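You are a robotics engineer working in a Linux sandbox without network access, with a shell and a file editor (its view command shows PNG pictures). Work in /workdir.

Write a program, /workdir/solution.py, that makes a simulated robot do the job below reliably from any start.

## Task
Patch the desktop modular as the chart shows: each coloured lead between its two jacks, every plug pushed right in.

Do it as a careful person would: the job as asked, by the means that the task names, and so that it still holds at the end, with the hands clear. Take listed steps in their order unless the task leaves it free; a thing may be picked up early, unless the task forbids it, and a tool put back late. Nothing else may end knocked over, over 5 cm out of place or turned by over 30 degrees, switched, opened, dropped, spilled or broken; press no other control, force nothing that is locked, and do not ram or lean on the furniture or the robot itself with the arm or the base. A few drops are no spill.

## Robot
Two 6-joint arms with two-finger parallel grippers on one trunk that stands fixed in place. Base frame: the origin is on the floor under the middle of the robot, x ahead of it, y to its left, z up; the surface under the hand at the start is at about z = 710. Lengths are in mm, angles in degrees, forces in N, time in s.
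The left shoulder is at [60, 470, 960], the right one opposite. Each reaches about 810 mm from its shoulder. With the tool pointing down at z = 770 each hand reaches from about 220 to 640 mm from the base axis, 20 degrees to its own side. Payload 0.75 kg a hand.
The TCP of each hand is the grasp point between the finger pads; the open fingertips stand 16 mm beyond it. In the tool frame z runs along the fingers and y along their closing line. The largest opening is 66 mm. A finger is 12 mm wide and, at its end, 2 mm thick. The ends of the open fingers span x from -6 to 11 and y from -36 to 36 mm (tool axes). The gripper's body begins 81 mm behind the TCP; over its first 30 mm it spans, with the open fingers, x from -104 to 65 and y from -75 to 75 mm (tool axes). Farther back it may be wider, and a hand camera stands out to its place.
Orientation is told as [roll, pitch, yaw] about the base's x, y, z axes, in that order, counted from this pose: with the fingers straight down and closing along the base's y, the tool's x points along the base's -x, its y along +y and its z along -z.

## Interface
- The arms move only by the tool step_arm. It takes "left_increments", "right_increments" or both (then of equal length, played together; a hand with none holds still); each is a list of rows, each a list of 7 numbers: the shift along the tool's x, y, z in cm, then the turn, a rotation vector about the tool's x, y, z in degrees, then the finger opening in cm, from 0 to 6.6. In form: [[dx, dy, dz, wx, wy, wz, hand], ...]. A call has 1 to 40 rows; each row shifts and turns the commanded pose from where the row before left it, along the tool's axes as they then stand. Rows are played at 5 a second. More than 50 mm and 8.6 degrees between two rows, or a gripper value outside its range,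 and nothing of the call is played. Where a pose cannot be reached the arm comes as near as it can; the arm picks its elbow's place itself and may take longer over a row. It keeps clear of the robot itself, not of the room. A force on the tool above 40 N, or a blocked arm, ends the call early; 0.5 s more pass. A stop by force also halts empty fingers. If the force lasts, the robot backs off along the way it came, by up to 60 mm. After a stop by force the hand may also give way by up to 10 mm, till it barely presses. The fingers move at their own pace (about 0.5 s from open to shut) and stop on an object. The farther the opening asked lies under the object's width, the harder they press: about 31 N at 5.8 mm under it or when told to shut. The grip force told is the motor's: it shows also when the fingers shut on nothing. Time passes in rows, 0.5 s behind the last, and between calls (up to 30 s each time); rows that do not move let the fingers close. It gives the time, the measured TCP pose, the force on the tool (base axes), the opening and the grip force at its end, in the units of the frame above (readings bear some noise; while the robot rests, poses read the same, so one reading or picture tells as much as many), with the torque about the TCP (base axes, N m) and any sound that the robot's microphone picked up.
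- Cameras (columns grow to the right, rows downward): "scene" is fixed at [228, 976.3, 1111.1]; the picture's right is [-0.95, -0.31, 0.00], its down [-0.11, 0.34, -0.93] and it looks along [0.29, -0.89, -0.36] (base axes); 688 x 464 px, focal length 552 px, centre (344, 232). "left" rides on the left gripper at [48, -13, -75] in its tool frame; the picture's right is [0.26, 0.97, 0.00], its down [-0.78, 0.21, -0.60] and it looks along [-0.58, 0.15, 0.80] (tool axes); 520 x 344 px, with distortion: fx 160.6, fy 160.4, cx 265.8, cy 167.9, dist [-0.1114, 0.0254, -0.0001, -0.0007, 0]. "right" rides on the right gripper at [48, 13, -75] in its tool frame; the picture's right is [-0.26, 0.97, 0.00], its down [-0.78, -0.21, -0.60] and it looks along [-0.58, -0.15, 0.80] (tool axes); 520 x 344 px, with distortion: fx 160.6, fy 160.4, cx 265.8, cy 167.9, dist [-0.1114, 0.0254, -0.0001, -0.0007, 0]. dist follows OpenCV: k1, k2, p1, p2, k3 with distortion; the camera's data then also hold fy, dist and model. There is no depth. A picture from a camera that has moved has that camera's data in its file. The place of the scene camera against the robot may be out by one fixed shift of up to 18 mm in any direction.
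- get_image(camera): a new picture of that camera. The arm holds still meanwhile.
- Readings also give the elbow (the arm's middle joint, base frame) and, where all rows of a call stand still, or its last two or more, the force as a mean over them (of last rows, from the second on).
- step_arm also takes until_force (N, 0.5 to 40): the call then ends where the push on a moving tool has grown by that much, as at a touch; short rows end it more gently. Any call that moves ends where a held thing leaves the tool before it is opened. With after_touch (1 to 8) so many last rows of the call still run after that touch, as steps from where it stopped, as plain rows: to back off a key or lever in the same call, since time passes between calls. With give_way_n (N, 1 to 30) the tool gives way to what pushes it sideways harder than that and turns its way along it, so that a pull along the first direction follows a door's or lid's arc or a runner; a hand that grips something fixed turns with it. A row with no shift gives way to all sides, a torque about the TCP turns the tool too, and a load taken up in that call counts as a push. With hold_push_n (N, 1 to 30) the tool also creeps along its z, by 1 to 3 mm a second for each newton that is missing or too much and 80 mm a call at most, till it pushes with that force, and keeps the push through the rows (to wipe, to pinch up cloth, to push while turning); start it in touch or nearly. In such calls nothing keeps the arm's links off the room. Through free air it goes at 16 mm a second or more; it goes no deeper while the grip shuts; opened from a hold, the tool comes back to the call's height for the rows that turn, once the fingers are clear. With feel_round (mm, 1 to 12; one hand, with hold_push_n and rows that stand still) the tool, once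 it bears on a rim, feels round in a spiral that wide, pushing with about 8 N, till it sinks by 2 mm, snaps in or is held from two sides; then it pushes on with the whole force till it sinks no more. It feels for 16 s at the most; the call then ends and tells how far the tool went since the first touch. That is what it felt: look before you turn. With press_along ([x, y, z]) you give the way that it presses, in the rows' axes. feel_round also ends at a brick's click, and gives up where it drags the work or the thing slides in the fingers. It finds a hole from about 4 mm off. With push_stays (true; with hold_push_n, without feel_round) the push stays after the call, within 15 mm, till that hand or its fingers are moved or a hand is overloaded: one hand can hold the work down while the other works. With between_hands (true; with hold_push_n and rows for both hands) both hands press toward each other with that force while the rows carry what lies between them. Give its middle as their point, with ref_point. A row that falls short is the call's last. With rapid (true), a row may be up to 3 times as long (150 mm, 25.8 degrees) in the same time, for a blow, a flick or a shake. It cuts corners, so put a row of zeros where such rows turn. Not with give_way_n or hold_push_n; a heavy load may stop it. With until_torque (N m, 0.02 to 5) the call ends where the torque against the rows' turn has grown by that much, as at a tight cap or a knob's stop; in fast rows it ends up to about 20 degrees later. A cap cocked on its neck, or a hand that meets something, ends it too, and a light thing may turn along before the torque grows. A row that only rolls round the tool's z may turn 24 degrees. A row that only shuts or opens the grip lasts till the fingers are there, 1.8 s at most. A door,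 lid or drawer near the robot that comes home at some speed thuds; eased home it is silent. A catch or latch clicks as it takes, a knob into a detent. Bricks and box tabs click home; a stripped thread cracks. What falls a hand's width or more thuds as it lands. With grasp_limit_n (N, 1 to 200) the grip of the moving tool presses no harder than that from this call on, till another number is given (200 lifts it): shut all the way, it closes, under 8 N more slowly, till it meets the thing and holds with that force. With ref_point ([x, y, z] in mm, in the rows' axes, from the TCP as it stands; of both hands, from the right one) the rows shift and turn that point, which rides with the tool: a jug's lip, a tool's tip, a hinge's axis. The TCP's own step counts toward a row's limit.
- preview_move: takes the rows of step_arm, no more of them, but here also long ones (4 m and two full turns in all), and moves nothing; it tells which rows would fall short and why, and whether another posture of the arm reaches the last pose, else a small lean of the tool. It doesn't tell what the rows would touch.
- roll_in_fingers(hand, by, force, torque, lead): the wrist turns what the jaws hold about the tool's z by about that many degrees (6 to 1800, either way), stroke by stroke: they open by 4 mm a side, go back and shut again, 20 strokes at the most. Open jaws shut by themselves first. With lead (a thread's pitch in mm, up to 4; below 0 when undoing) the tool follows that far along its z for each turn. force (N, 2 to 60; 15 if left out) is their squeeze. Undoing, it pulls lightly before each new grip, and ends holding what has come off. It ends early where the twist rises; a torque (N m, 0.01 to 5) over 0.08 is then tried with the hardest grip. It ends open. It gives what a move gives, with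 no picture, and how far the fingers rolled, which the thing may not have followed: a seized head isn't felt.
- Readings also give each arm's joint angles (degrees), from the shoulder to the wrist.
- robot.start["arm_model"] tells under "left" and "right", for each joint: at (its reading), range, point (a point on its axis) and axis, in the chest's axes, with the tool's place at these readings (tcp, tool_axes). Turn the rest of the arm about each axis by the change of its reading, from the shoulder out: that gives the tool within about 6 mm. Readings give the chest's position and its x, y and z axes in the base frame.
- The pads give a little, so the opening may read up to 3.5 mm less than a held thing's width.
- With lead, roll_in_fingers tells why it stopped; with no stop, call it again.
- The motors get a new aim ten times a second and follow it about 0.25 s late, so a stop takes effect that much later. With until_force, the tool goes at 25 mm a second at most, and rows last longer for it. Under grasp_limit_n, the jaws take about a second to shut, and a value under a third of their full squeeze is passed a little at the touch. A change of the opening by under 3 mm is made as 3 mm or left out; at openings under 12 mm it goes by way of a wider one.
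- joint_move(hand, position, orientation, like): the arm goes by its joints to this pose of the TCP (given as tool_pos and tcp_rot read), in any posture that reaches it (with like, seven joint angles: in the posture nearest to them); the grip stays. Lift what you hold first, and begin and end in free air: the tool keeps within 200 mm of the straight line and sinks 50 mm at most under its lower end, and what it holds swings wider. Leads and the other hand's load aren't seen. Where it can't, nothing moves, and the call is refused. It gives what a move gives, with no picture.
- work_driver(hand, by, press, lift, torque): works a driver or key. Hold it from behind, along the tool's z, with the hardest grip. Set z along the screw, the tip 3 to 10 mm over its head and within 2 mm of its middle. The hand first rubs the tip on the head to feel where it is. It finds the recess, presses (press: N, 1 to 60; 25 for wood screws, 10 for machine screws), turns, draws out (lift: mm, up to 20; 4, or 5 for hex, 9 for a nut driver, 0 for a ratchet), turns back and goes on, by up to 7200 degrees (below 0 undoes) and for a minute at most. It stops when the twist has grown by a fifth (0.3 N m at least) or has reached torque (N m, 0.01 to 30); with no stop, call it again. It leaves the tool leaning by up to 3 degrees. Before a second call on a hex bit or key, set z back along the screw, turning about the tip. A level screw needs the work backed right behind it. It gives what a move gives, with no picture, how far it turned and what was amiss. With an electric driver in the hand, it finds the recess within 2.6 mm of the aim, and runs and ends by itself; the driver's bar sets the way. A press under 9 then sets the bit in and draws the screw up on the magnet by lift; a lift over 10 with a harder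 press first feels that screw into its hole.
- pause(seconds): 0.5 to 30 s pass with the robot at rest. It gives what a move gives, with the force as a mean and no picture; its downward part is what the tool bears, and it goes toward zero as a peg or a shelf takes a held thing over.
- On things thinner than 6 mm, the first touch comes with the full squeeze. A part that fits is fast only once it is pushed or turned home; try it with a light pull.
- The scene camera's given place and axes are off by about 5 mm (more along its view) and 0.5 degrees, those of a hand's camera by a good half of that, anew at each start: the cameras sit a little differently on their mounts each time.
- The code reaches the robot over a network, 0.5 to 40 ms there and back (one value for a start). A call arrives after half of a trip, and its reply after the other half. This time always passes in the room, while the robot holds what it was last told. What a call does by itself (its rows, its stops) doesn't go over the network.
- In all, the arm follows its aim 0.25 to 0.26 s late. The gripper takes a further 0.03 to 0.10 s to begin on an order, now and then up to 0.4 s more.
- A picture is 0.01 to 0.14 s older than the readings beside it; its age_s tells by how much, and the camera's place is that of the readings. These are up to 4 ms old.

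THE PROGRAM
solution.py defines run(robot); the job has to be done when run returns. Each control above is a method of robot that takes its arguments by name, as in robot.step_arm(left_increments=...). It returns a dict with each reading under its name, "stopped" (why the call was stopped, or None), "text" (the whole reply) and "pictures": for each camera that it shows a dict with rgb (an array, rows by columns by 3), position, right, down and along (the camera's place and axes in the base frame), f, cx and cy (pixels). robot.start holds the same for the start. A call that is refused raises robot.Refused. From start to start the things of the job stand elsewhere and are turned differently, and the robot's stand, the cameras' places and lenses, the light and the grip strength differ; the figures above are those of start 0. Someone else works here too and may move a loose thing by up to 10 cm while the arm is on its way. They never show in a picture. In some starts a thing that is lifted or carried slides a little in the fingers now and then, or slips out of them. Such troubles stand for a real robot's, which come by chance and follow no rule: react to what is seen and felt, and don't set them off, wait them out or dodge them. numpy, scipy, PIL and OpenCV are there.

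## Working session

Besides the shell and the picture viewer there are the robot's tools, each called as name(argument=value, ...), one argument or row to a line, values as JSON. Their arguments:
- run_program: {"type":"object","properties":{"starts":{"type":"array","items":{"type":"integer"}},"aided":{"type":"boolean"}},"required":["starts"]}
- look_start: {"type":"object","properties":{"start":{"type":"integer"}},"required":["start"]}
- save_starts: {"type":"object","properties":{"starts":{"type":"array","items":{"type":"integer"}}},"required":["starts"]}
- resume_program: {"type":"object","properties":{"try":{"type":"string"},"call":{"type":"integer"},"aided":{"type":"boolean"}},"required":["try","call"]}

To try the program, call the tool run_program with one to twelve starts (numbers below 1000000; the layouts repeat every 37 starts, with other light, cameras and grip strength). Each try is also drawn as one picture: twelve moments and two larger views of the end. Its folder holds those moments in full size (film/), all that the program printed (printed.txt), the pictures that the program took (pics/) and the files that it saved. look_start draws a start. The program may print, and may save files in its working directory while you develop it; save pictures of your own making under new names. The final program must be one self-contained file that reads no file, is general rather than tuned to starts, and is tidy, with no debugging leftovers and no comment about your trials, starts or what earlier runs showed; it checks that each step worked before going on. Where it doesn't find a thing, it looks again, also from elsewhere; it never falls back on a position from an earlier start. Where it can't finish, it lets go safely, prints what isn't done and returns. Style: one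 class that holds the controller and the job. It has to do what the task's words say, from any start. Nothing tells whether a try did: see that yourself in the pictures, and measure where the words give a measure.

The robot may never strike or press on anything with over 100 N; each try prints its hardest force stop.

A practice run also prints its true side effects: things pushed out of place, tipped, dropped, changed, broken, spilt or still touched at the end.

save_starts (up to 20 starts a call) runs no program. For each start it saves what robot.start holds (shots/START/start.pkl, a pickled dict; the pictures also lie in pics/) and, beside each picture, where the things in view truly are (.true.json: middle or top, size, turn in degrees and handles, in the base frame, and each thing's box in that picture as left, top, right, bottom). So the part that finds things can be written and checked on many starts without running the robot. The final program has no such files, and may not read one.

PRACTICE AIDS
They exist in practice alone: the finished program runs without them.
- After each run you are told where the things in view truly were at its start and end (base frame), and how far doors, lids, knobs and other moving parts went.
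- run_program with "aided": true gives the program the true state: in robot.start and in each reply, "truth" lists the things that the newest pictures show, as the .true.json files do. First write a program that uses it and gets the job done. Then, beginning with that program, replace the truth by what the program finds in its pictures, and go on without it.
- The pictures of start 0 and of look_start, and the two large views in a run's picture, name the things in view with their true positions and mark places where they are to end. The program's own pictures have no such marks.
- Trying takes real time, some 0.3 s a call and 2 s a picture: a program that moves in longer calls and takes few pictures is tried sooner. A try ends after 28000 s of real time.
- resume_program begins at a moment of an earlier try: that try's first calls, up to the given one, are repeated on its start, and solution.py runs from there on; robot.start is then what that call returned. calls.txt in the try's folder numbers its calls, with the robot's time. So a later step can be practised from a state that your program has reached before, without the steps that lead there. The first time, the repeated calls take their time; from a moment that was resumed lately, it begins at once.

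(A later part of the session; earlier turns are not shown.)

```bash
cd /workdir && cat src/10_head.py src/20_vision.py
```

```text
"""Patch a desktop modular as its chart shows, with two arms and their hand cameras.

Lengths are in mm, angles in degrees, forces in N, all in the robot's base frame.
A pose is a pair (position, matrix whose columns are the axes).
A jack is a pair (column from the left, row from the back).
"""
import collections
import functools
import itertools
import warnings
from types import SimpleNamespace

import cv2
import numpy as np
from scipy import ndimage
from scipy.optimize import least_squares
from scipy.spatial.transform import Rotation

HANDS = ("left", "right")
SIDE = {"left": 1, "right": -1}
OTHER = {"left": "right", "right": "left"}
UP = np.array([0.0, 0.0, 1.0])

# The arms. The left one is the mirror image of the right one.
SHOULDER = np.array([60.0, -470.0, 960.0])
UPPER_ARM = np.array([59.55, 0.0, 300.0])
FOREARM, HAND_LENGTH = 300.0, 199.7
JOINT_RANGE = np.array([[-175, 175], [-104, 70], [2, 178], [-175, 175], [-105, 126], [-175, 175]], float)
MIRROR = np.diag([1.0, -1.0, 1.0])
FLANGE = np.array([[0.0, 0.0, 1.0], [0.0, 1.0, 0.0], [-1.0, 0.0, 0.0]])
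TOOL_DOWN = np.diag([-1.0, 1.0, -1.0])
WIDE_OPEN = 66.0
# How far a motor's aim has to lead its joint to bear the weight, and how much more to overcome friction.
WEIGHT_LAG = np.array([0.0, -1.15, -0.4, 0.0, 0.0, 0.0])
FRICTION_LAG = np.array([0.15, 0.88, 0.38, 0.24, 0.26, 0.15])
# Likely size of an arm's errors: six joint offsets, then the shift and the turn of its camera.
ERROR_SIZE = np.array([1.2, 1.0, 1.0, 2.5, 2.0, 2.5, 3, 3, 4, 0.3, 0.3, 0.3])

# The modular, in its own frame: the origin lies on the panel amid the jacks.
JACKS = [(column, row) for column in range(6) for row in range(3)]
JACK_PLACES = np.array([[(1 - row) * 42.0, (2.5 - column) * 62.0, 0.0] for column, row in JACKS])
KNOB_PLACES = np.array([[90.0, (2.5 - column) * 62.0, 0.0] for column in range(6)])
BEFORE_JACKS = KNOB_PLACES * [0, 1, 1] - [84, 0, 0]
CASE_LOW, CASE_HIGH = np.array([-72.0, -202.0, -60.0]), np.array([127.0, 202.0, 3.0])
CASE_HEIGHT = 34.0
DESK_Z = 710.0
STAND_LOW, STAND_HIGH = np.array([-400.0, -750.0, 0.0]), np.array([200.0, 750.0, 835.0])
DESK_LOW, DESK_HIGH = np.array([270.0, -700.0]), np.array([810.0, 700.0])


def turn(vector):
    """Matrix of a rotation vector."""
    return cv2.Rodrigues(np.radians(np.asarray(vector, float)))[0]


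def turn_vector(matrix):
    return Rotation.from_matrix(matrix).as_rotvec(degrees=True)


def about_x(angle):
    return turn([angle, 0, 0])


def about_y(angle):
    return turn([0, angle, 0])


def about_z(angle):
    return turn([0, 0, angle])


def unit(vector):
    vector = np.asarray(vector, float)
    return vector / np.maximum(np.linalg.norm(vector, axis=-1, keepdims=True), 1e-9)


def length(vector):
    return np.linalg.norm(vector, axis=-1)


def heading(vector):
    return np.degrees(np.arctan2(vector[1], vector[0]))


def wrap(angle):
    return (angle + 180) % 360 - 180


def swing(start, end):
    """The smallest rotation that takes one direction to another."""
    axis = np.cross(unit(start), unit(end))
    return turn(unit(axis) * np.degrees(np.arctan2(length(axis), unit(start) @ unit(end))))


def arm_frames(hand, joints):
    """Elbow, wrist, TCP and tool axes at six joint angles."""
    axes = about_z(joints[0]) @ about_y(joints[1])
    elbow = SHOULDER + axes @ UPPER_ARM
    axes = axes @ about_y(joints[2] - 90)
    wrist = elbow + FOREARM * axes[:, 0]
    axes = axes @ about_x(joints[3]) @ about_y(joints[4]) @ about_x(joints[5]) @ FLANGE
    tcp = wrist + HAND_LENGTH * axes[:, 2]
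    if hand == "left":
        return MIRROR @ elbow, MIRROR @ wrist, MIRROR @ tcp, MIRROR @ axes @ MIRROR
    return elbow, wrist, tcp, axes


def forward(hand, joints):
    return arm_frames(hand, joints)[2:]


def inverse(hand, position, axes, spare_reach=6.0, spare_angle=5.0):
    """The postures that reach a pose, with something to spare."""
    if hand == "left":
        position, axes = MIRROR @ position, MIRROR @ axes @ MIRROR
    wrist = position - HAND_LENGTH * axes[:, 2] - SHOULDER
    span, upper = length(wrist), length(UPPER_ARM)
    if not 120 < span < upper + FOREARM - spare_reach:
        return []
    rise = np.degrees(np.arcsin(wrist[2] / span))
    at_shoulder = np.degrees(np.arccos((upper ** 2 + span ** 2 - FOREARM ** 2) / (2 * upper * span)))
    at_wrist = np.degrees(np.arccos((FOREARM ** 2 + span ** 2 - upper ** 2) / (2 * FOREARM * span)))
    waist = heading(wrist)
    shoulder = 90 - rise - at_shoulder - np.degrees(np.arctan2(UPPER_ARM[0], UPPER_ARM[2]))
    elbow = 90 - rise + at_wrist - shoulder
    rest = (about_z(waist) @ about_y(shoulder + elbow - 90)).T @ axes @ FLANGE.T
    bend = np.degrees(np.arccos(np.clip(rest[0, 0], -1, 1)))
    first = np.degrees(np.arctan2(rest[1, 0], -rest[2, 0]))
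    last = np.degrees(np.arctan2(rest[0, 1], rest[0, 2]))
    postures = [np.array([waist, shoulder, elbow, first, bend, last]),
                np.array([waist, shoulder, elbow, wrap(first + 180), -bend, wrap(last + 180)])]
    return [q for q in postures
            if np.all(q > JOINT_RANGE[:, 0] + spare_angle) and np.all(q < JOINT_RANGE[:, 1] - spare_angle)]


def posed(hand, joints, position, axes):
    """The posture with a pose, next to a posture that nearly has it."""
    joints = np.array(joints, float)

    def offset(pose, origin):
        return np.concatenate([pose[0] - origin[0], 170 * cv2.Rodrigues(pose[1] @ origin[1].T)[0][:, 0]])

    for _ in range(3):
        now = forward(hand, joints)
        slopes = 10 * np.column_stack([offset(forward(hand, joints + change), now) for change in 0.1 * np.eye(6)])
        joints += np.linalg.solve(slopes.T @ slopes + 0.05 * np.eye(6), slopes.T @ offset((position, axes), now))
    return joints


def placed(hand, joints, position, point=(0, 0, 0), tolerance=1.0):
    """The posture with the same wrist angles that brings a point of the tool nearest to a position."""
    joints = np.array(joints, float)

    def place(posture):
        tcp, axes = forward(hand, posture)
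        return tcp + axes @ point

    for _ in range(8):
        now = place(joints)
        if length(position - now) < tolerance:
            break
        slopes = np.column_stack([place(joints + change) - now for change in np.eye(6)[:3]])
        joints[:3] += np.clip(np.linalg.solve(slopes.T @ slopes + 0.1 * np.eye(3), slopes.T @ (position - now)), -15, 15)
        joints[:3] = np.clip(joints[:3], [-170, -95, 22], [170, 65, 170])
    return joints


def rows_needed(start, end, stride, twist):
    """How many rows of a length and an angle lie between two poses."""
    return max(length(end[0] - start[0]) / stride, length(turn_vector(start[1].T @ end[1])) / twist)


def finger_section(opening, z):
    """Corners of the cut through one finger at a depth z along the tool."""
    back = np.clip((16 - z) / 64, 0, 1)
    xs = (-6 - 16 * back, 7 + 21 * back)
    ys = (opening / 2, opening / 2 + 2.5 + 22 * back)
    return np.array([[x, y, z] for x in xs for y in ys])


def block(xs, ys, zs):
    return np.array(list(itertools.product(xs, ys, zs)), float)


@functools.lru_cache
def finger_points(opening):
    corners = np.concatenate([finger_section(opening, z) for z in range(16, -70, -7)])
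    one = np.concatenate([corners, corners * [0, 1, 1]])
    return np.concatenate([one, one @ MIRROR])


BODY_POINTS = np.concatenate([
    block((-28, 0, 27), np.arange(-50, 51, 10), (-68, -79, -90)),
    block((-17, 0, 17), (-75, -63, 63, 75), (-68, -79, -90)),
    block((-100, -88, -74, -60), (-21, -7, 7, 21), (-96,)),
    block((-104, -82, -60), (-21, -7, 7, 21), (-108, -120, -132)),
    block((45, 55, 65), (-24, -12, 0, 12, 24), (-74, -85, -95)),
    block((-35, 0, 35), (-35, 0, 35), (-115, -140, -170, -200, -225))])


def box_distance(points, low, high):
    """Signed distance of points from a box."""
    out = np.maximum(low - points, points - high)
    return length(np.maximum(out, 0)) + np.minimum(out.max(-1), 0)


def post_distance(points, feet, radius, height):
    """Signed distance of points from the nearest of some upright posts."""
    offset = points[:, None] - feet
    out = np.stack([length(offset[..., :2]) - radius, offset[..., 2] - height], -1)
    return (length(np.maximum(out, 0)) + np.minimum(out.max(-1), 0)).min(1)


def camera_place(hand):
    return np.array([48.0, -13.0 * SIDE[hand], -74.5])


def project(view, points):
    """Pixels of points; those outside the camera's field land far off the picture."""
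    local = (np.asarray(points, float) - view.position) @ view.axes
    depth = np.maximum(local[..., 2], 1e-3)
    x, y = np.clip(local[..., 0] / depth, -4, 4), np.clip(local[..., 1] / depth, -4, 4)
    r2 = x * x + y * y
    k1, k2, p1, p2, k3 = view.distortion
    radial = 1 + r2 * (k1 + r2 * (k2 + r2 * k3))
    u = x * radial + 2 * p1 * x * y + p2 * (r2 + 2 * x * x)
    v = y * radial + 2 * p2 * x * y + p1 * (r2 + 2 * y * y)
    return np.stack([u, v], -1) * view.focal + view.centre


def rays(view, pixels):
    matrix = np.array([[view.focal[0], 0, view.centre[0]], [0, view.focal[1], view.centre[1]], [0, 0, 1]])
    flat = cv2.undistortPointsIter(np.asarray(pixels, float).reshape(-1, 1, 2), matrix, view.distortion,
                                   None, None, (3, 40, 1e-6)).reshape(-1, 2)
    return unit(np.column_stack([flat, np.ones(len(flat))]) @ view.axes.T)


def pick_up(image, pixels):
    """Values of an image at a list or table of pixels; zero off the picture."""
    table = pixels.astype(np.float32).reshape(-1, pixels.shape[-2], 2)
    values = cv2.remap(image, table, None, cv2.INTER_LINEAR)
    return values.reshape(pixels.shape[:-1] + image.shape[2:])


def level_grid(low, high, z, pitch=1.0):
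    x, y = np.meshgrid(np.arange(low[0], high[0], pitch), np.arange(low[1], high[1], pitch), indexing="ij")
    return np.stack([x, y, np.full_like(x, z)], -1)


def shifted(image, down, right):
    return cv2.warpAffine(image, np.float32([[1, 0, -right], [0, 1, -down]]), image.shape[1::-1],
                          borderMode=cv2.BORDER_REPLICATE)


def find_rings(view, low, high, z):
    """Places of the bright jack rings that a picture shows in a level rectangle."""
    grid = level_grid(low, high, z)
    pixels = project(view, grid)
    bright = cv2.GaussianBlur(np.log(pick_up(view.rgb, pixels).mean(-1) + 25), (0, 0), 0.8)
    contrast = np.sort([shifted(bright, 5.5 * c, 5.5 * s) - shifted(bright, 10.5 * c, 10.5 * s)
                        for c, s in ((np.cos(a), np.sin(a)) for a in np.arange(12) * np.pi / 6)], axis=0)
    mean = contrast.mean(0)
    free = ndimage.minimum_filter(pick_up(view.free, pixels), 21, mode="constant") > 0.99
    peaks = free & (mean == ndimage.maximum_filter(mean, 9)) & (contrast[:4].mean(0) > 0.22)
    places = []
    for i, j in zip(*np.nonzero(peaks)):
        offset = [0.5 * (a - c) / min(a - 2 * b + c, -1e-6) for a, b, c in (mean[i - 1:i + 2, j], mean[i, j - 1:j + 2])]
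        places.append(grid[i, j] + [*offset, 0])
    return np.array(places).reshape(-1, 3)


def match_grid(expected, bare, seen, reach):
    """Pair expected points with seen ones, allowing for a shift within reach and a little skew.

    Nothing should be seen at the bare points. Gives the indices into both lists and the shift of the middle.
    """
    points = np.concatenate([expected, bare])
    wanted = np.arange(len(points)) < len(expected)
    basis = np.column_stack([(points - expected.mean(0)) / 100, np.ones(len(points))])
    offsets = seen[None] - points[:, None]
    best, result = 0, ([], [], np.zeros(2))
    for anchor, index in zip(*np.nonzero(length(offsets[wanted]) <= reach)):
        field = np.tile(offsets[anchor, index], (len(points), 1))
        for radius, limit in ((80, 13), (140, 11), (400, 9), (400, 5)) if reach > 10 else ((400, 3),):
            misses = length(offsets - field[:, None])
            near = wanted & (misses.min(1) < limit) & (length(points - points[anchor]) < radius)
            normal = basis[near].T @ basis[near] + np.diag([0.05, 0.05, 1e-6])
            warp = np.linalg.solve(normal, basis[near].T @ offsets[near, misses.argmin(1)[near]])
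            field = basis @ warp
        left = length(offsets - field[:, None]).min(1)
        score = (np.sum(1 - np.minimum(left[near] / 5, 1) ** 2) - np.sum(left[~wanted] < 10)
                 - length(warp[2]) / reach - np.sum(warp[:2] ** 2) / 400)
        if score > best:
            best, result = score, (np.nonzero(near)[0], misses.argmin(1)[near], warp[2])
    return result

# The chart leans back on its stand and draws the panel at full size. In its own frame
# x runs up the sheet from the desk, y to the left and z out of the sheet.
CHART_LEAN = 30.0
CHART_DOTS = np.concatenate([JACK_PLACES, KNOB_PLACES * [0.955, 1, 1]]) * 0.99 + [140, 0, 0]
CHART_LOW, CHART_HIGH = np.array([0.0, -211.0, -200.0]), np.array([304.0, 211.0, 0.0])

# Colours as (log red - log green, log blue - log green) against white.
COLOURS = {"yellow": (0.12, -0.64), "orange": (0.49, -0.45), "red": (0.66, -0.12),
           "purple": (0.27, 0.46), "blue": (-0.24, 0.36), "green": (-0.36, -0.35)}
WOOD = np.array([0.26, -0.38])

# A plug, along its axis from its middle toward its tip.
PLUG_BACK, BARREL_BACK, BARREL_MIDDLE, PLUG_TIP = -41.0, -29.0, -13.5, 40.0
BARREL_RADIUS = 7.0
GRIP_AT = -19.0
PLUG_OPENING = 26.0
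PLUG_POINTS = np.arange(-40, 41, 10.0)
# How deep the tip is in a jack when the plug rests on the contact spring, and when it is home.
RESTING, HOME = 19.0, 30.0
# How far apart two jacks may be for one lead, and how far from a jack a lead's loose end can stay.
LEAD_SPAN, LEAD_DRAG = 275.0, 310.0


def tint(rgb):
    logs = np.log(rgb + 10)
    return np.stack([logs[..., 0] - logs[..., 1], logs[..., 2] - logs[..., 1]], -1)


def colour_map(tints, colour, wood=None):
    """From 0 to 1, how much tints are a lead's colour rather than another's, grey or wood."""
    wanted = np.array(COLOURS[colour])
    rivals = [np.array(value) for name, value in COLOURS.items() if name != colour] + [np.zeros(2)]
    ramps = [1.2 * ((tints - rival) @ (wanted - rival)) / np.sum((wanted - rival) ** 2) for rival in rivals]
    for rival in () if wood is None else (wood, 1.4 * wood):
        gap = max(length(wanted - rival), 0.15)
        ramps.append(((tints - rival) @ unit(wanted - rival) - 0.015) / (gap * np.clip(2 * gap, 0.55, 0.85)))
    return np.clip(np.min(ramps, axis=0), 0, 1).astype(np.float32)


def plug_template():
    """Sample points on and beside a plug, as (along, across, toward the camera), and their groups."""
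    def on(along, radius, across):
        return [(s, x * radius, radius * np.sqrt(1 - x * x)) for s in along for x in across]

    def beside(along, across):
        return [(s, x * side, 0) for s in along for x in across for side in (-1, 1)]

    barrel, shaft = np.linspace(-27.5, 0.5, 8), np.linspace(15, 38, 6)
    groups = {"barrel": on(barrel, 7, (-0.8, -0.4, 0, 0.4, 0.8)), "by barrel": beside(barrel, (8.5, 11)),
              "relief": on((-39, -36, -33, -31), 4, (-0.5, 0, 0.5)), "by relief": beside((-39, -36), (6.5, 9)),
              "cable": on((-44, -48, -52), 2.5, (-0.4, 0.4)), "by cable": beside((-46, -51), (5.5,)),
              "collar": on((4, 7, 10), 5, (-0.6, 0, 0.6)),
              "shaft": on(shaft, 3.2, (-0.5, 0, 0.5)), "by shaft": beside(shaft, (5.5, 7.5)) + on((43, 46), 2, (-0.5, 0.5))}
    members = np.repeat(np.eye(len(groups)), [len(group) for group in groups.values()], axis=0)
    return list(groups), np.concatenate(list(groups.values())), members / members.sum(0)


PARTS, TEMPLATE, PART_MEANS = plug_template()


def plug_outline():
    """Pairs of points just inside and just outside a plug's edges, with the weights of their paint and their metal."""
    pairs = []
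    for along, radius, weights in ((np.linspace(-9, 0, 5), 7.0, (0.2, 0)), ((4.5, 7, 9.5), 5.7, (0, 0.1)),
                                   (np.linspace(18, 36, 7), 2.9, (0, 0.2))):
        pairs += [((s, side * (radius - 0.9), 0), (s, side * (radius + 0.9), 0), np.array(weights) / 2 / len(along))
                  for s in along for side in (-1, 1)]
    for x in np.linspace(-0.6, 0.6, 5):
        rim = 7 * x, 7 * np.sqrt(1 - x * x)
        pairs += [((0.9, *rim), (2.7, *rim), (0.25 / 5, 0)), ((38.6 - x * x, 2.2 * x, 2.4), (41.0 - x * x, 2.2 * x, 2.4), (0, 0.25 / 5))]
    return [np.array(column, float) for column in zip(*pairs)]


INSIDE, OUTSIDE, EDGE_WEIGHTS = plug_outline()
PAINTED = np.array([(s, x, np.sqrt(49 - x * x)) for s in np.linspace(-27, 0.5, 12) for x in (-3.5, 0, 3.5)])
UNPAINTED = np.array([(s, x, 6) for s in (4, 6, 8) for x in (-3, 0, 3)] + [(s, 0, 1) for s in (-38, -40)]
                     + [(s, x, 0) for s in (-9, -4) for x in (-8.5, 8.5)], float)
METAL = np.array([(s, x, 2.5) for s in np.linspace(6, 38, 17) for x in (-1, 1)])
BEYOND = np.array([(s, x, 2.5) for s in np.linspace(41.5, 50, 5) for x in (-1, 1)])


def on_plugs(view, centres, axes, points):
    """Pixels of points given as (along, across, toward the camera), for many plug poses."""
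    across = unit(np.cross(axes, centres - view.position))
    return project(view, centres[:, None] + points @ np.stack([axes, across, np.cross(axes, across)], 1))


def near_plug_evidence(view, centres, axes):
    """For a plug close to the camera and above wood: how well its paint, its metal and its outline are seen."""
    painted, unpainted, metal, beyond = (pick_up(view.cues, on_plugs(view, centres, axes, points)).mean(1)
                                         for points in (PAINTED, UNPAINTED, METAL, BEYOND))
    inside, outside = (pick_up(view.contrasts, on_plugs(view, centres, axes, points)) for points in (INSIDE, OUTSIDE))
    return (painted[:, 1] - unpainted[:, 1], metal[:, 2] - 0.5 * beyond[:, 2],
            np.sum(np.tanh(1.5 * (inside - outside)) * EDGE_WEIGHTS, axis=(1, 2)))


def sample_plug(view, centres, axes):
    """For many plug poses: by part, how much of it is in sight and the mean of each of the picture's cues."""
    values = pick_up(view.cues, on_plugs(view, centres, axes, TEMPLATE))
    sight = values[..., 0] @ PART_MEANS
    means = [(values[..., k] * values[..., 0]) @ PART_MEANS / (sight + 1e-3) for k in range(1, values.shape[-1])]
    return [dict(zip(PARTS, table.T)) for table in [sight] + means]


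def loose_plug_evidence(view, centres, axes):
    """How well a picture shows a painted barrel, a dark relief and a bare shaft, and how much of them it sees."""
    sight, paint, grey, light = sample_plug(view, centres, axes)

    def seen(*parts):
        return np.minimum(2.5 * np.min([sight[part] for part in parts], axis=0), 1)

    barrel = paint["barrel"] - 0.8 * paint["by barrel"] - 0.4 * paint["collar"] - 0.3 * paint["shaft"]
    darker = 0.6 * light["barrel"] + 0.4 * np.minimum(light["by relief"], light["barrel"] + 0.4) - light["relief"]
    relief = np.tanh(darker / 0.6) + 0.6 * paint["cable"] - 0.9 * paint["by cable"] - 0.3 * paint["relief"]
    metal = (0.35 * grey["collar"] + 0.65 * grey["shaft"] - grey["by shaft"]
             + 0.5 * grey["by shaft"] * np.tanh((light["shaft"] - light["by shaft"]) / 0.4))
    return (barrel * seen("barrel", "by barrel"), relief * seen("barrel", "relief", "by relief"),
            metal * seen("collar", "shaft", "by shaft"), seen("barrel", "by barrel"))


def loose_plug_score(views, centres, axes):
    barrel, relief, metal, seen = np.sum([loose_plug_evidence(view, centres, axes) for view in views], axis=0)
    return (barrel + 0.4 * relief + 0.5 * metal) / np.maximum(seen, 0.5 * len(views) + 0.5)


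def climb(score, start, spread, rounds=7, tries=160):
    """Maximise a score of many parameter sets by sampling ever closer around the best."""
    draws = np.random.default_rng(0).standard_normal((rounds, tries, len(start)))
    draws[:, 0] = 0
    best, spread = np.array(start, float), np.array(spread, float)
    for draw in draws:
        values = best + draw * spread
        scores = score(values)
        leaders = values[np.argsort(-scores)[:tries // 10]]
        best, spread = leaders[:4].mean(0), 0.35 * spread + 0.65 * leaders.std(0)
    return best, float(score(best[None])[0])


def direction(yaw, pitch):
    yaw, pitch = np.radians(yaw), np.radians(pitch)
    return np.stack([np.cos(yaw) * np.cos(pitch), np.sin(yaw) * np.cos(pitch), np.sin(pitch) + 0 * yaw], -1)


def hold_axes(axis, outward, tilt):
    """Tool axes for holding a plug from the outward side, with the hand leaning toward its cable by a tilt."""
    sin, cos = np.sin(np.radians(tilt)), np.cos(np.radians(tilt))
    x, z = cos * axis + sin * outward, sin * axis - cos * outward
    return np.column_stack([x, np.cross(z, x), z])


def hold_at(centre, axis):
    """How a plug with about this centre and axis in the tool's frame lies between the fingers."""
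    tilt = np.degrees(np.arctan2(axis[2], axis[0]))
    centre, axis = centre * [1, 0, 1], direction(0.0, tilt)
    return SimpleNamespace(pad=centre + GRIP_AT * axis, axis=axis, centre=centre, values=np.array([tilt, 0.0, 0, 0, 0]))


def make_hold(tilt, standing):
    """How a plug is to lie in the tool's frame when it is taken off the desk, or out of a jack."""
    reach = 8.0 if standing else 16 - (6.5 - 6 * np.sin(np.radians(abs(tilt)))) / np.cos(np.radians(tilt))
    axis = direction(0.0, tilt)
    return hold_at(reach * UP - GRIP_AT * axis, axis)
```

```bash
cd /workdir && cat src/30_class.py
```

```text
class GiveUp(Exception):
    """A step could not be done."""


class Patcher:
    """Controller of both arms, and the job."""

    def __init__(self, robot):
        self.robot = robot
        self.sounds = []
        self.take(robot.start)
        self.command = {}
        self.lags = {hand: np.array([WEIGHT_LAG - FRICTION_LAG, WEIGHT_LAG + FRICTION_LAG]) for hand in HANDS}
        self.grip = {hand: WIDE_OPEN for hand in HANDS}
        self.errors = {hand: np.zeros(12) for hand in HANDS}
        self.panel = np.array([410.0, 0.0, DESK_Z + CASE_HEIGHT, 0.0])
        self.ring_views = []
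        self.chart = None
        self.white = {}
        self.held = {hand: None for hand in HANDS}
        self.parked = set()
        self.wiring = {}
        self.standing = {}
        self.seated = set()
        self.last_seen = {}
        self.setbacks = collections.Counter()

    # ---- Where the arms are

    def read_pose(self, hand):
        axes = Rotation.from_euler("xyz", self.reading[hand + "_tcp_rot"], degrees=True).as_matrix() @ TOOL_DOWN
        return np.array(self.reading[hand + "_tool_pos"], float), axes

    def take(self, reply):
        """Keep a reply. The joint angles are refined by the pose, which is read more finely."""
        self.reading = reply
        self.read_joints = {hand: posed(hand, np.delete(reply[hand + "_joint angles"], 2), *self.read_pose(hand))
                            for hand in HANDS}
        if reply.get("heard"):
            self.sounds.append(str(reply["heard"]))

    def joints(self, hand):
        return self.read_joints[hand] + self.errors[hand][:6]

    @staticmethod
    def corrected(hand, joints, offsets, position, axes):
        """A pose on the hand as read, moved to where the joint offsets put it."""
        read_tcp, read_axes = forward(hand, joints)
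        true_tcp, true_axes = forward(hand, joints + offsets)
        change = true_axes @ read_axes.T
        return true_tcp + change @ (position - read_tcp), change @ axes

    def pose(self, hand):
        return forward(hand, self.joints(hand))

    def point_of(self, hand, point):
        tcp, axes = self.pose(hand)
        return tcp + axes @ point

    def force(self, hand):
        return np.array(self.reading[hand + "_ft_force"], float)

    def opening(self, hand):
        return self.reading[hand + "_opening"]

    # ---- What stands in their way

    def to_panel(self, points):
        return (points - self.panel[:3]) @ about_z(self.panel[3])

    def from_panel(self, points):
        return points @ about_z(self.panel[3]).T + self.panel[:3]

    def jack_place(self, jack):
        return self.from_panel(JACK_PLACES[JACKS.index(jack)])

    def desk_z(self):
        return self.panel[2] - CASE_HEIGHT

    def chart_frame(self, x, y, yaw):
        return np.array([x, y, self.desk_z()]), about_z(yaw) @ about_y(CHART_LEAN - 90)

    def chart_distance(self, points):
        origin, axes = self.chart_frame(*(self.chart or (max(self.panel[0] + 140, 580), self.panel[1], 0)))
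        spare = np.array([0, 0 if self.chart else 60, 0])
        return box_distance((points - origin) @ axes, CHART_LOW - spare, CHART_HIGH + spare)

    def room_distance(self, points, but=None):
        """Distance of each point from the furniture, the modular, the chart and the plugs in all jacks but one."""
        local = self.to_panel(points)
        distances = [points[:, 2] - self.desk_z(), box_distance(points, STAND_LOW, STAND_HIGH), self.chart_distance(points),
                     box_distance(local, CASE_LOW, CASE_HIGH), post_distance(local, KNOB_PLACES, 13, 20),
                     self.plug_distance(points, but)]
        return np.min(distances, axis=0)

    def plug_distance(self, points, but=None, radius=BARREL_RADIUS, rise=0.0):
        """Distance of each point from the plugs in the jacks, or from a wider space for their cables."""
        jacks = [jack for jack in self.standing if jack != but]
        if not jacks:
            return np.full(len(points), 1000.0)
        heights = [PLUG_TIP - PLUG_BACK - self.depth_in(jack) + rise for jack in jacks]
        return post_distance(self.to_panel(points), JACK_PLACES[[JACKS.index(jack) for jack in jacks]], radius, heights)

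    def depth_in(self, jack):
        return HOME if jack in self.seated else RESTING

    def clearance(self, hand, joints):
        """How far a hand and what it holds are from everything else."""
        tcp, axes = forward(hand, joints)
        hold = self.held[hand]
        load = [hold.centre + PLUG_POINTS[:, None] * hold.axis] if hold else []
        points = np.concatenate([finger_points(self.grip[hand]), BODY_POINTS] + load)
        return self.room_distance(points @ axes.T + tcp).min()

    # ---- Moving

    def play(self, hand, poses, rest=0):
        """Move the commanded pose through some poses, a row for each; tell whether it went all the way."""
        self.parked.discard(hand)
        rows, (position, axes) = [], self.command[hand]
        for end in poses + poses[-1:] * rest:
            count = int(rows_needed((position, axes), end, 48, 8.2)) + 1
            twist = turn_vector(axes.T @ end[1]) / count
            for _ in range(count):
                rows.append(np.array([*(axes.T @ (end[0] - position) / count / 10), *twist, self.grip[hand] / 10]).tolist())
                axes = axes @ turn(twist)
            position, axes = end
        for first in range(0, len(rows), 40):
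            self.take(self.robot.step_arm(**{hand + "_increments": rows[first:first + 40]}))
            if self.reading["stopped"] or "out of reach" in self.reading["text"]:
                self.renew_command(hand)
                return False
        self.command[hand] = poses[-1]
        return True

    def renew_command(self, hand):
        """Make an arm hold where it is, so that its commanded pose is known."""
        if not self.swing_to(hand, self.joints(hand)):
            self.command[hand] = forward(hand, self.read_joints[hand] + self.lags[hand].mean(0))

    def set_grip(self, hand, opening, rest=2):
        self.grip[hand] = opening
        return self.play(hand, [self.command[hand]], rest)

    def go(self, hand, way, stride=35.0, rest=0):
        """Follow some postures at an even pace, aiming each motor ahead by what its joint lags."""
        way = np.array([self.joints(hand), *way])
        poses = [forward(hand, joints) for joints in way]
        marks = np.cumsum([0] + [1e-6 + rows_needed(*pair, stride, 7) for pair in zip(poses, poses[1:])])
        stops = np.linspace(0, marks[-1], int(marks[-1]) + 2)
        way = np.column_stack([np.interp(stops, marks, angles) for angles in way.T]) - self.errors[hand][:6]
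        lag = posed(hand, way[0], *self.command[hand]) - way[0]
        aims = []
        for joints, change in zip(way[1:], np.diff(way, axis=0)):
            lag = np.where(np.abs(change) * (len(way) - 1) < 0.06, lag, np.choose(change > 0, self.lags[hand]))
            aims.append(forward(hand, joints + lag))
        return self.play(hand, aims, rest)

    def learn_lags(self, hand, before):
        """After a move through free air, note how far the three big joints lag when they turn down or up."""
        now, lags = self.read_joints[hand], self.lags[hand]
        lag, moved = posed(hand, now, *self.command[hand]) - now, np.abs(now - before) > 0.1
        up = np.where(moved, now > before, lag > lags.mean(0))
        miss = (lag - np.choose(up, lags)) * (moved | (lag < lags[0]) | (lag > lags[1])) * (np.arange(6) < 3)
        middle = lags.mean(0) + 0.45 * miss
        half = np.clip((lags[1] - lags[0]) / 2 + np.where(up, 0.1, -0.1) * miss, 0.7 * FRICTION_LAG, 1.3 * FRICTION_LAG)
        self.lags[hand] = np.array([middle - half, middle + half])

    def shift(self, hand, *changes, stride=15.0, rest=0):
        """Move the tool in straight lines without turning it."""
        way, (position, axes) = [self.joints(hand)], self.pose(hand)
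        for change in changes:
            count = int(length(change) / 15) + 1
            for _ in range(count):
                position = position + change / count
                way.append(posed(hand, way[-1], position, axes))
        return self.go(hand, way[1:], stride, rest)

    def relax(self, hand):
        """Stop pressing on anything."""
        return self.play(hand, [forward(hand, self.read_joints[hand] + self.lags[hand].mean(0))])

    def creep(self, hand, point, target, wrist=None, stride=8.0):
        """Move a point of the tool by the three big joints; the wrist, which moves in jerks, is left alone unless given."""
        goal = self.joints(hand)
        goal[3:] = goal[3:] if wrist is None else wrist
        return self.go(hand, [placed(hand, goal, target, point, 0.05)], stride)

    def guide(self, hand, point, target, wrist=None, tolerance=1.5):
        """Bring a point of the tool to a target in free air."""
        for attempt in range(4):
            before = self.read_joints[hand]
            if not self.creep(hand, point, target, None if attempt else wrist) or length(self.force(hand)) > 28:
                self.relax(hand)
                return False
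            self.learn_lags(hand, before)
            miss = length((target - self.point_of(hand, point)) * [1, 1, 0.5])
            if miss < tolerance:
                break
        return miss < tolerance + 3

    def lower(self, hand, point, aim, depths, lag):
        """Lower a point of the tool through some depths below an aim until it lags; gives the depth that it reached."""
        for depth in depths:
            now = self.point_of(hand, point)
            spot = aim if now[2] > aim[2] + 1 else now
            moved = self.creep(hand, point, np.array([*spot[:2], aim[2] - depth]), stride=3)
            reached = aim[2] - self.point_of(hand, point)[2]
            if not moved or depth - reached > lag:
                break
        return reached

    def wrist_for(self, hand, point, target, axes):
        """The wrist angles that the arm needs to have the tool's axes so when a point of it is at a target."""
        return posed(hand, self.joints(hand), target - axes @ point, axes)[3:]

    def swing_to(self, hand, joints):
        """Go to a nearby posture by the joints."""
        joints = joints - self.errors[hand][:6] + self.lags[hand].mean(0)
        position, axes = forward(hand, joints)
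        with warnings.catch_warnings():
            warnings.simplefilter("ignore")
            angles = Rotation.from_matrix(axes @ TOOL_DOWN).as_euler("xyz", degrees=True)
        try:
            self.take(self.robot.joint_move(hand=hand, position=position.tolist(), orientation=angles.tolist(),
                                            like=np.insert(joints, 2, 0).tolist()))
        except self.robot.Refused:
            return False
        self.command[hand] = self.read_pose(hand) if self.reading["stopped"] else (position, axes)
        return not self.reading["stopped"]

    def way_over(self, hand, start, goal, level, back):
        """Postures that take the TCP up to a level, straight across as the wrist turns evenly, and down."""
        ends = [forward(hand, joints)[0] for joints in (start, goal)]
        tops = [end + max(level - end[2], 0) * UP for end in ends]
        count = int(max(2, np.ceil(np.abs((goal - start) / [7, 7, 7, 14, 10, 18]).max())))
        return [placed(hand, start + (goal - start) * share,
                       tops[0] + (tops[1] - tops[0]) * share - [back * np.sin(np.pi * share), 0, 0])
                for share in np.linspace(0, 1, count + 1)]

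    def travel(self, hand, goal, margin=45.0):
        """Go to a posture through free air, by the lowest way that keeps a margin."""
        for attempt in range(3):
            start = self.joints(hand)
            ways = [self.way_over(hand, start, goal, level, back)
                    for level, back in ((0, 0), (860, 0), (900, 0), (900, 50), (940, 0), (950, 70), (1000, 40), (1060, 80))]
            rooms = [min(margin + 20 * attempt, *(self.clearance(hand, joints) for joints in way)) for way in ways]
            if max(rooms) < 10:
                return False
            went = self.go(hand, ways[int(np.argmax(rooms))] + [goal], 25 if self.held[hand] else 35, rest=2)
            if went and (np.abs(self.joints(hand) - goal).max() < 8 or self.swing_to(hand, goal)):
                return True
        return False

    # ---- Looking

    def place_camera(self, view, errors):
        tcp, axes = view.tool = self.corrected(view.hand, view.joints, errors[:6], *view.read_tool)
        view.position, view.axes = tcp + axes @ (view.mount[0] + errors[6:9]), axes @ view.mount[1] @ turn(errors[9:])

    def picture(self, hand):
        """A picture from a hand's camera, with its true place and the part that the fingers leave free."""
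        shot = self.robot.get_image(camera=hand)["pictures"][hand]
        u, _, v = np.linalg.svd(np.array([shot["right"], shot["down"], shot["along"]], float).T)
        tcp, axes = self.read_pose(hand)
        view = SimpleNamespace(hand=hand, rgb=np.asarray(shot["rgb"], np.float32), joints=self.read_joints[hand],
                               read_tool=(tcp, axes), mount=((shot["position"] - tcp) @ axes, axes.T @ u @ v),
                               focal=np.array([shot["f"], shot.get("fy", shot["f"])]),
                               centre=np.array([shot["cx"], shot["cy"]]),
                               distortion=np.array(shot.get("dist", np.zeros(5)), float))
        self.place_camera(view, self.errors[hand])
        view.free = self.free_of_fingers(view, self.opening(hand))
        return view

    @staticmethod
    def free_of_fingers(view, opening):
        hidden = np.zeros(view.rgb.shape[:2], np.uint8)
        tcp, axes = view.tool
        for flip in (np.eye(3), MIRROR):
            for z in range(16, -70, -4):
                corners = np.concatenate([finger_section(opening, z), finger_section(opening, z - 4)])
                if z < -42:
                    corners = np.concatenate([corners, corners + [2, 22, 0], corners + [2, 45, 0]])
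                pixels = np.clip(project(view, corners @ flip @ axes.T + tcp), -2000, 2000)
                cv2.fillConvexPoly(hidden, cv2.convexHull(pixels.astype(np.int32)), 1)
        return 1 - cv2.dilate(hidden, np.ones((9, 9))).astype(np.float32)

    def look_posture(self, hand, eye, target, spins, margin=45.0):
        """A posture with the camera at the eye and the target in the free part of its picture."""
        sight = np.array([-0.12, 0.1 * SIDE[hand], 1.0])
        now = self.joints(hand)
        for spin in spins:
            axes = about_z(spin) @ TOOL_DOWN
            axes = swing(axes @ sight, target - eye) @ axes
            found = [q for q in inverse(hand, eye - axes @ camera_place(hand), axes)
                     if self.clearance(hand, q) > margin]
            if found:
                return min(found, key=lambda q: np.abs(q - now).sum())
        return None

    def look(self, hand, eye, target, spin=0.0, margin=45.0):
        """Take a picture of a target from about that eye; None if the hand can't get there."""
        self.park(OTHER[hand])
        eye, target = np.array(eye, float), np.array(target, float)
        inward = unit((SHOULDER * [1, -SIDE[hand], 1] - eye) * [1, 1, 0])
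        for back in (0, 30, 60, 100, 150):
            posture = self.look_posture(hand, eye + back * (inward + 0.3 * UP), target,
                                        [spin + more for more in (0, 20, -20, 45, -45)], margin)
            if posture is not None and self.travel(hand, posture):
                return self.picture(hand)
        return None

    def park(self, hand):
        home = np.array([330.0, 430.0 * SIDE[hand], 990.0])
        if hand not in self.parked and self.travel(hand, min(inverse(hand, home, TOOL_DOWN), key=lambda q: abs(q[3]))):
            self.parked.add(hand)

    # ---- The panel, and the arms' errors

    def match_rings(self, view, reach):
        """Match the jacks to the rings of a picture, within a reach of where they are expected."""
        self.place_camera(view, self.errors[view.hand])
        expected = self.from_panel(JACK_PLACES)
        rings = find_rings(view, expected.min(0) - reach - 60, expected.max(0) + reach + 30, self.panel[2])
        view.jacks, view.pixels = [], np.zeros((0, 2))
        if len(rings):
            bare = self.from_panel(BEFORE_JACKS)
            jacks, matches, view.shift = match_grid(expected[:, :2], bare[:, :2], rings[:, :2], reach)
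            view.jacks, view.pixels = jacks, project(view, rings[matches])
        return len(view.jacks)

    def ring_misses(self, view):
        self.place_camera(view, self.errors[view.hand])
        return project(view, self.from_panel(JACK_PLACES[view.jacks])) - view.pixels

    def adjust(self):
        """Fit the panel's place and both arms' errors to all rings seen so far."""
        def misses(values):
            self.panel, self.errors = values[:4], {"left": values[4:16], "right": values[16:]}
            priors = [self.errors[hand] / ERROR_SIZE for hand in HANDS] + [[(self.panel[2] - DESK_Z - CASE_HEIGHT) / 3]]
            return np.concatenate(priors + [self.ring_misses(view).ravel() / 0.5 for view in self.ring_views])

        start = np.concatenate([self.panel, self.errors["left"], self.errors["right"]])
        misses(least_squares(misses, start, loss="soft_l1", max_nfev=15).x)

    def learn_from(self, view):
        """Add the rings of a picture to the fit, unless they disagree with the others."""
        before = self.panel, self.errors
        self.ring_views.append(view)
        self.adjust()
        if (self.match_rings(view, 4) >= 5 and np.all(np.abs(self.errors[view.hand]) < 5 * ERROR_SIZE)
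                and all(np.median(length(self.ring_misses(seen))) < 1.0 for seen in self.ring_views)):
            return True
        self.ring_views.pop()
        self.panel, self.errors = before
        return False

    def find_panel(self, hand, offsets):
        """Look for the whole field of jacks with one hand."""
        known = bool(self.ring_views)
        middle = self.panel[:3].copy()
        for x, y in offsets:
            target = middle + [x, y * SIDE[hand], 0]
            view = self.look(hand, target + [-60, 70 * SIDE[hand], 290], target)
            if view and self.match_rings(view, 100 if known else 250) >= 16:
                if not known:
                    self.panel = self.panel + [*view.shift, 0, 0]
                if self.learn_from(view):
                    return True
        return False

    def calibrate(self, hand):
        """Look at the jacks from all sorts of postures to learn the errors of an arm."""
        side = np.array([1, SIDE[hand], 1])
        offsets = itertools.cycle([(x, y) for y in (0, -90, 90) for x in (20, 80, -40)])
        before = self.panel, self.errors, self.ring_views
        for _ in range(3):
            self.panel, self.errors, self.ring_views = *before[:2], list(before[2])
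            if not self.find_panel(hand, itertools.islice(offsets, 9)):
                continue
            for eye, y, spin in [((-60, 90, 250), 30, -20), ((-20, 60, 190), 40, 45), ((-150, 110, 170), 60, 0),
                                 ((-110, 230, 170), 70, -60), ((20, 200, 190), 80, -110), ((-50, 110, 180), 90, -170),
                                 ((-130, 20, 190), 20, 170), ((-70, 170, 170), 90, 100)]:
                view = self.look(hand, self.from_panel(side * eye), self.from_panel(side * [0, y, 0]), spin * SIDE[hand])
                for reach in (14, 34) if view else ():
                    if self.match_rings(view, reach) >= 6 and self.learn_from(view):
                        break
            views = [view for view in self.ring_views if view.hand == hand and self.match_rings(view, 4) >= 5]
            if len(views) >= 6:
                self.ring_views = before[2] + views
                self.adjust()
                self.white[hand] = self.panel_tint(views)
                return
        raise GiveUp(f"the {hand} arm could not be calibrated on the modular's jacks")

    def panel_tint(self, views):
        """The tint that a camera gives to the grey panel."""
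        spots = self.from_panel(level_grid((-50, -170), (50, 170), 0, 4).reshape(-1, 3))
        seen = np.concatenate([pick_up(view.rgb, project(view, spots))[pick_up(view.free, project(view, spots)) > 0.99]
                               for view in views])
        return np.median(tint(seen), axis=0)

    def tints(self, view):
        return tint(cv2.GaussianBlur(view.rgb, (0, 0), 0.6)) - self.white[view.hand]

    # ---- The chart

    def locate_chart(self, views):
        """Place of the chart, from its printed dots."""
        maps = []
        for view in views:
            dark = -np.log(view.rgb.min(-1) + 30)
            maps.append((cv2.GaussianBlur(dark, (0, 0), 1.5) - cv2.GaussianBlur(dark, (0, 0), 6)) * view.free)

        def score(places):
            yaw = np.radians(places[:, 2:])
            sheet = CHART_DOTS @ about_y(CHART_LEAN - 90).T
            dots = np.stack([places[:, :1] + sheet[:, 0] * np.cos(yaw) - sheet[:, 1] * np.sin(yaw),
                             places[:, 1:2] + sheet[:, 0] * np.sin(yaw) + sheet[:, 1] * np.cos(yaw),
                             self.desk_z() + sheet[:, 2] + 0 * yaw], -1)
            return sum(np.minimum(pick_up(dotted, project(view, dots)), 0.4).mean(1) for view, dotted in zip(views, maps))

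        places = block(np.arange(120, 400, 5) + self.panel[0], np.arange(-130, 131, 5) + self.panel[1], range(-12, 13, 3))
        return tuple(climb(score, places[score(places).argmax()], (3, 3, 1.5))[0])

    def chart_wiring(self, views, place):
        """The jacks that the chart marks with each colour."""
        origin, axes = self.chart_frame(*place)
        spots = (CHART_DOTS[:len(JACKS), None] + block((-3, 0, 3), (-3, 0, 3), (0,))) @ axes.T + origin
        seen = np.array([pick_up(view.free, project(view, spots)).min(1) > 0.99 for view in views])
        tints = np.array([pick_up(self.tints(view), project(view, spots)).mean(1) for view in views])
        tints = (tints * seen[..., None]).sum(0) / np.maximum(seen.sum(0), 1)[:, None]
        wiring = {}
        for jack, value in zip(JACKS, tints):
            if length(value) > 0.25:
                wiring.setdefault(max(COLOURS, key=lambda name: unit(COLOURS[name]) @ value), []).append(jack)
        return wiring if seen.any(0).all() and wiring and all(len(pair) == 2 for pair in wiring.values()) else None

    def read_chart(self):
        views = []
        for hand, y, z in [(hand, y, z) for y, z in ((30, 860), (-60, 890), (90, 840)) for hand in HANDS[::-1]]:
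            y = self.panel[1] + y * SIDE[hand]
            view = self.look(hand, [440, y + 30 * SIDE[hand], 1010], [740, y, z])
            views += [view] if view else []
            if len(views) >= 2:
                place = self.locate_chart(views)
                wiring = self.chart_wiring(views, place)
                if wiring:
                    self.chart = place
                    return wiring
        raise GiveUp("the chart could not be read")
```

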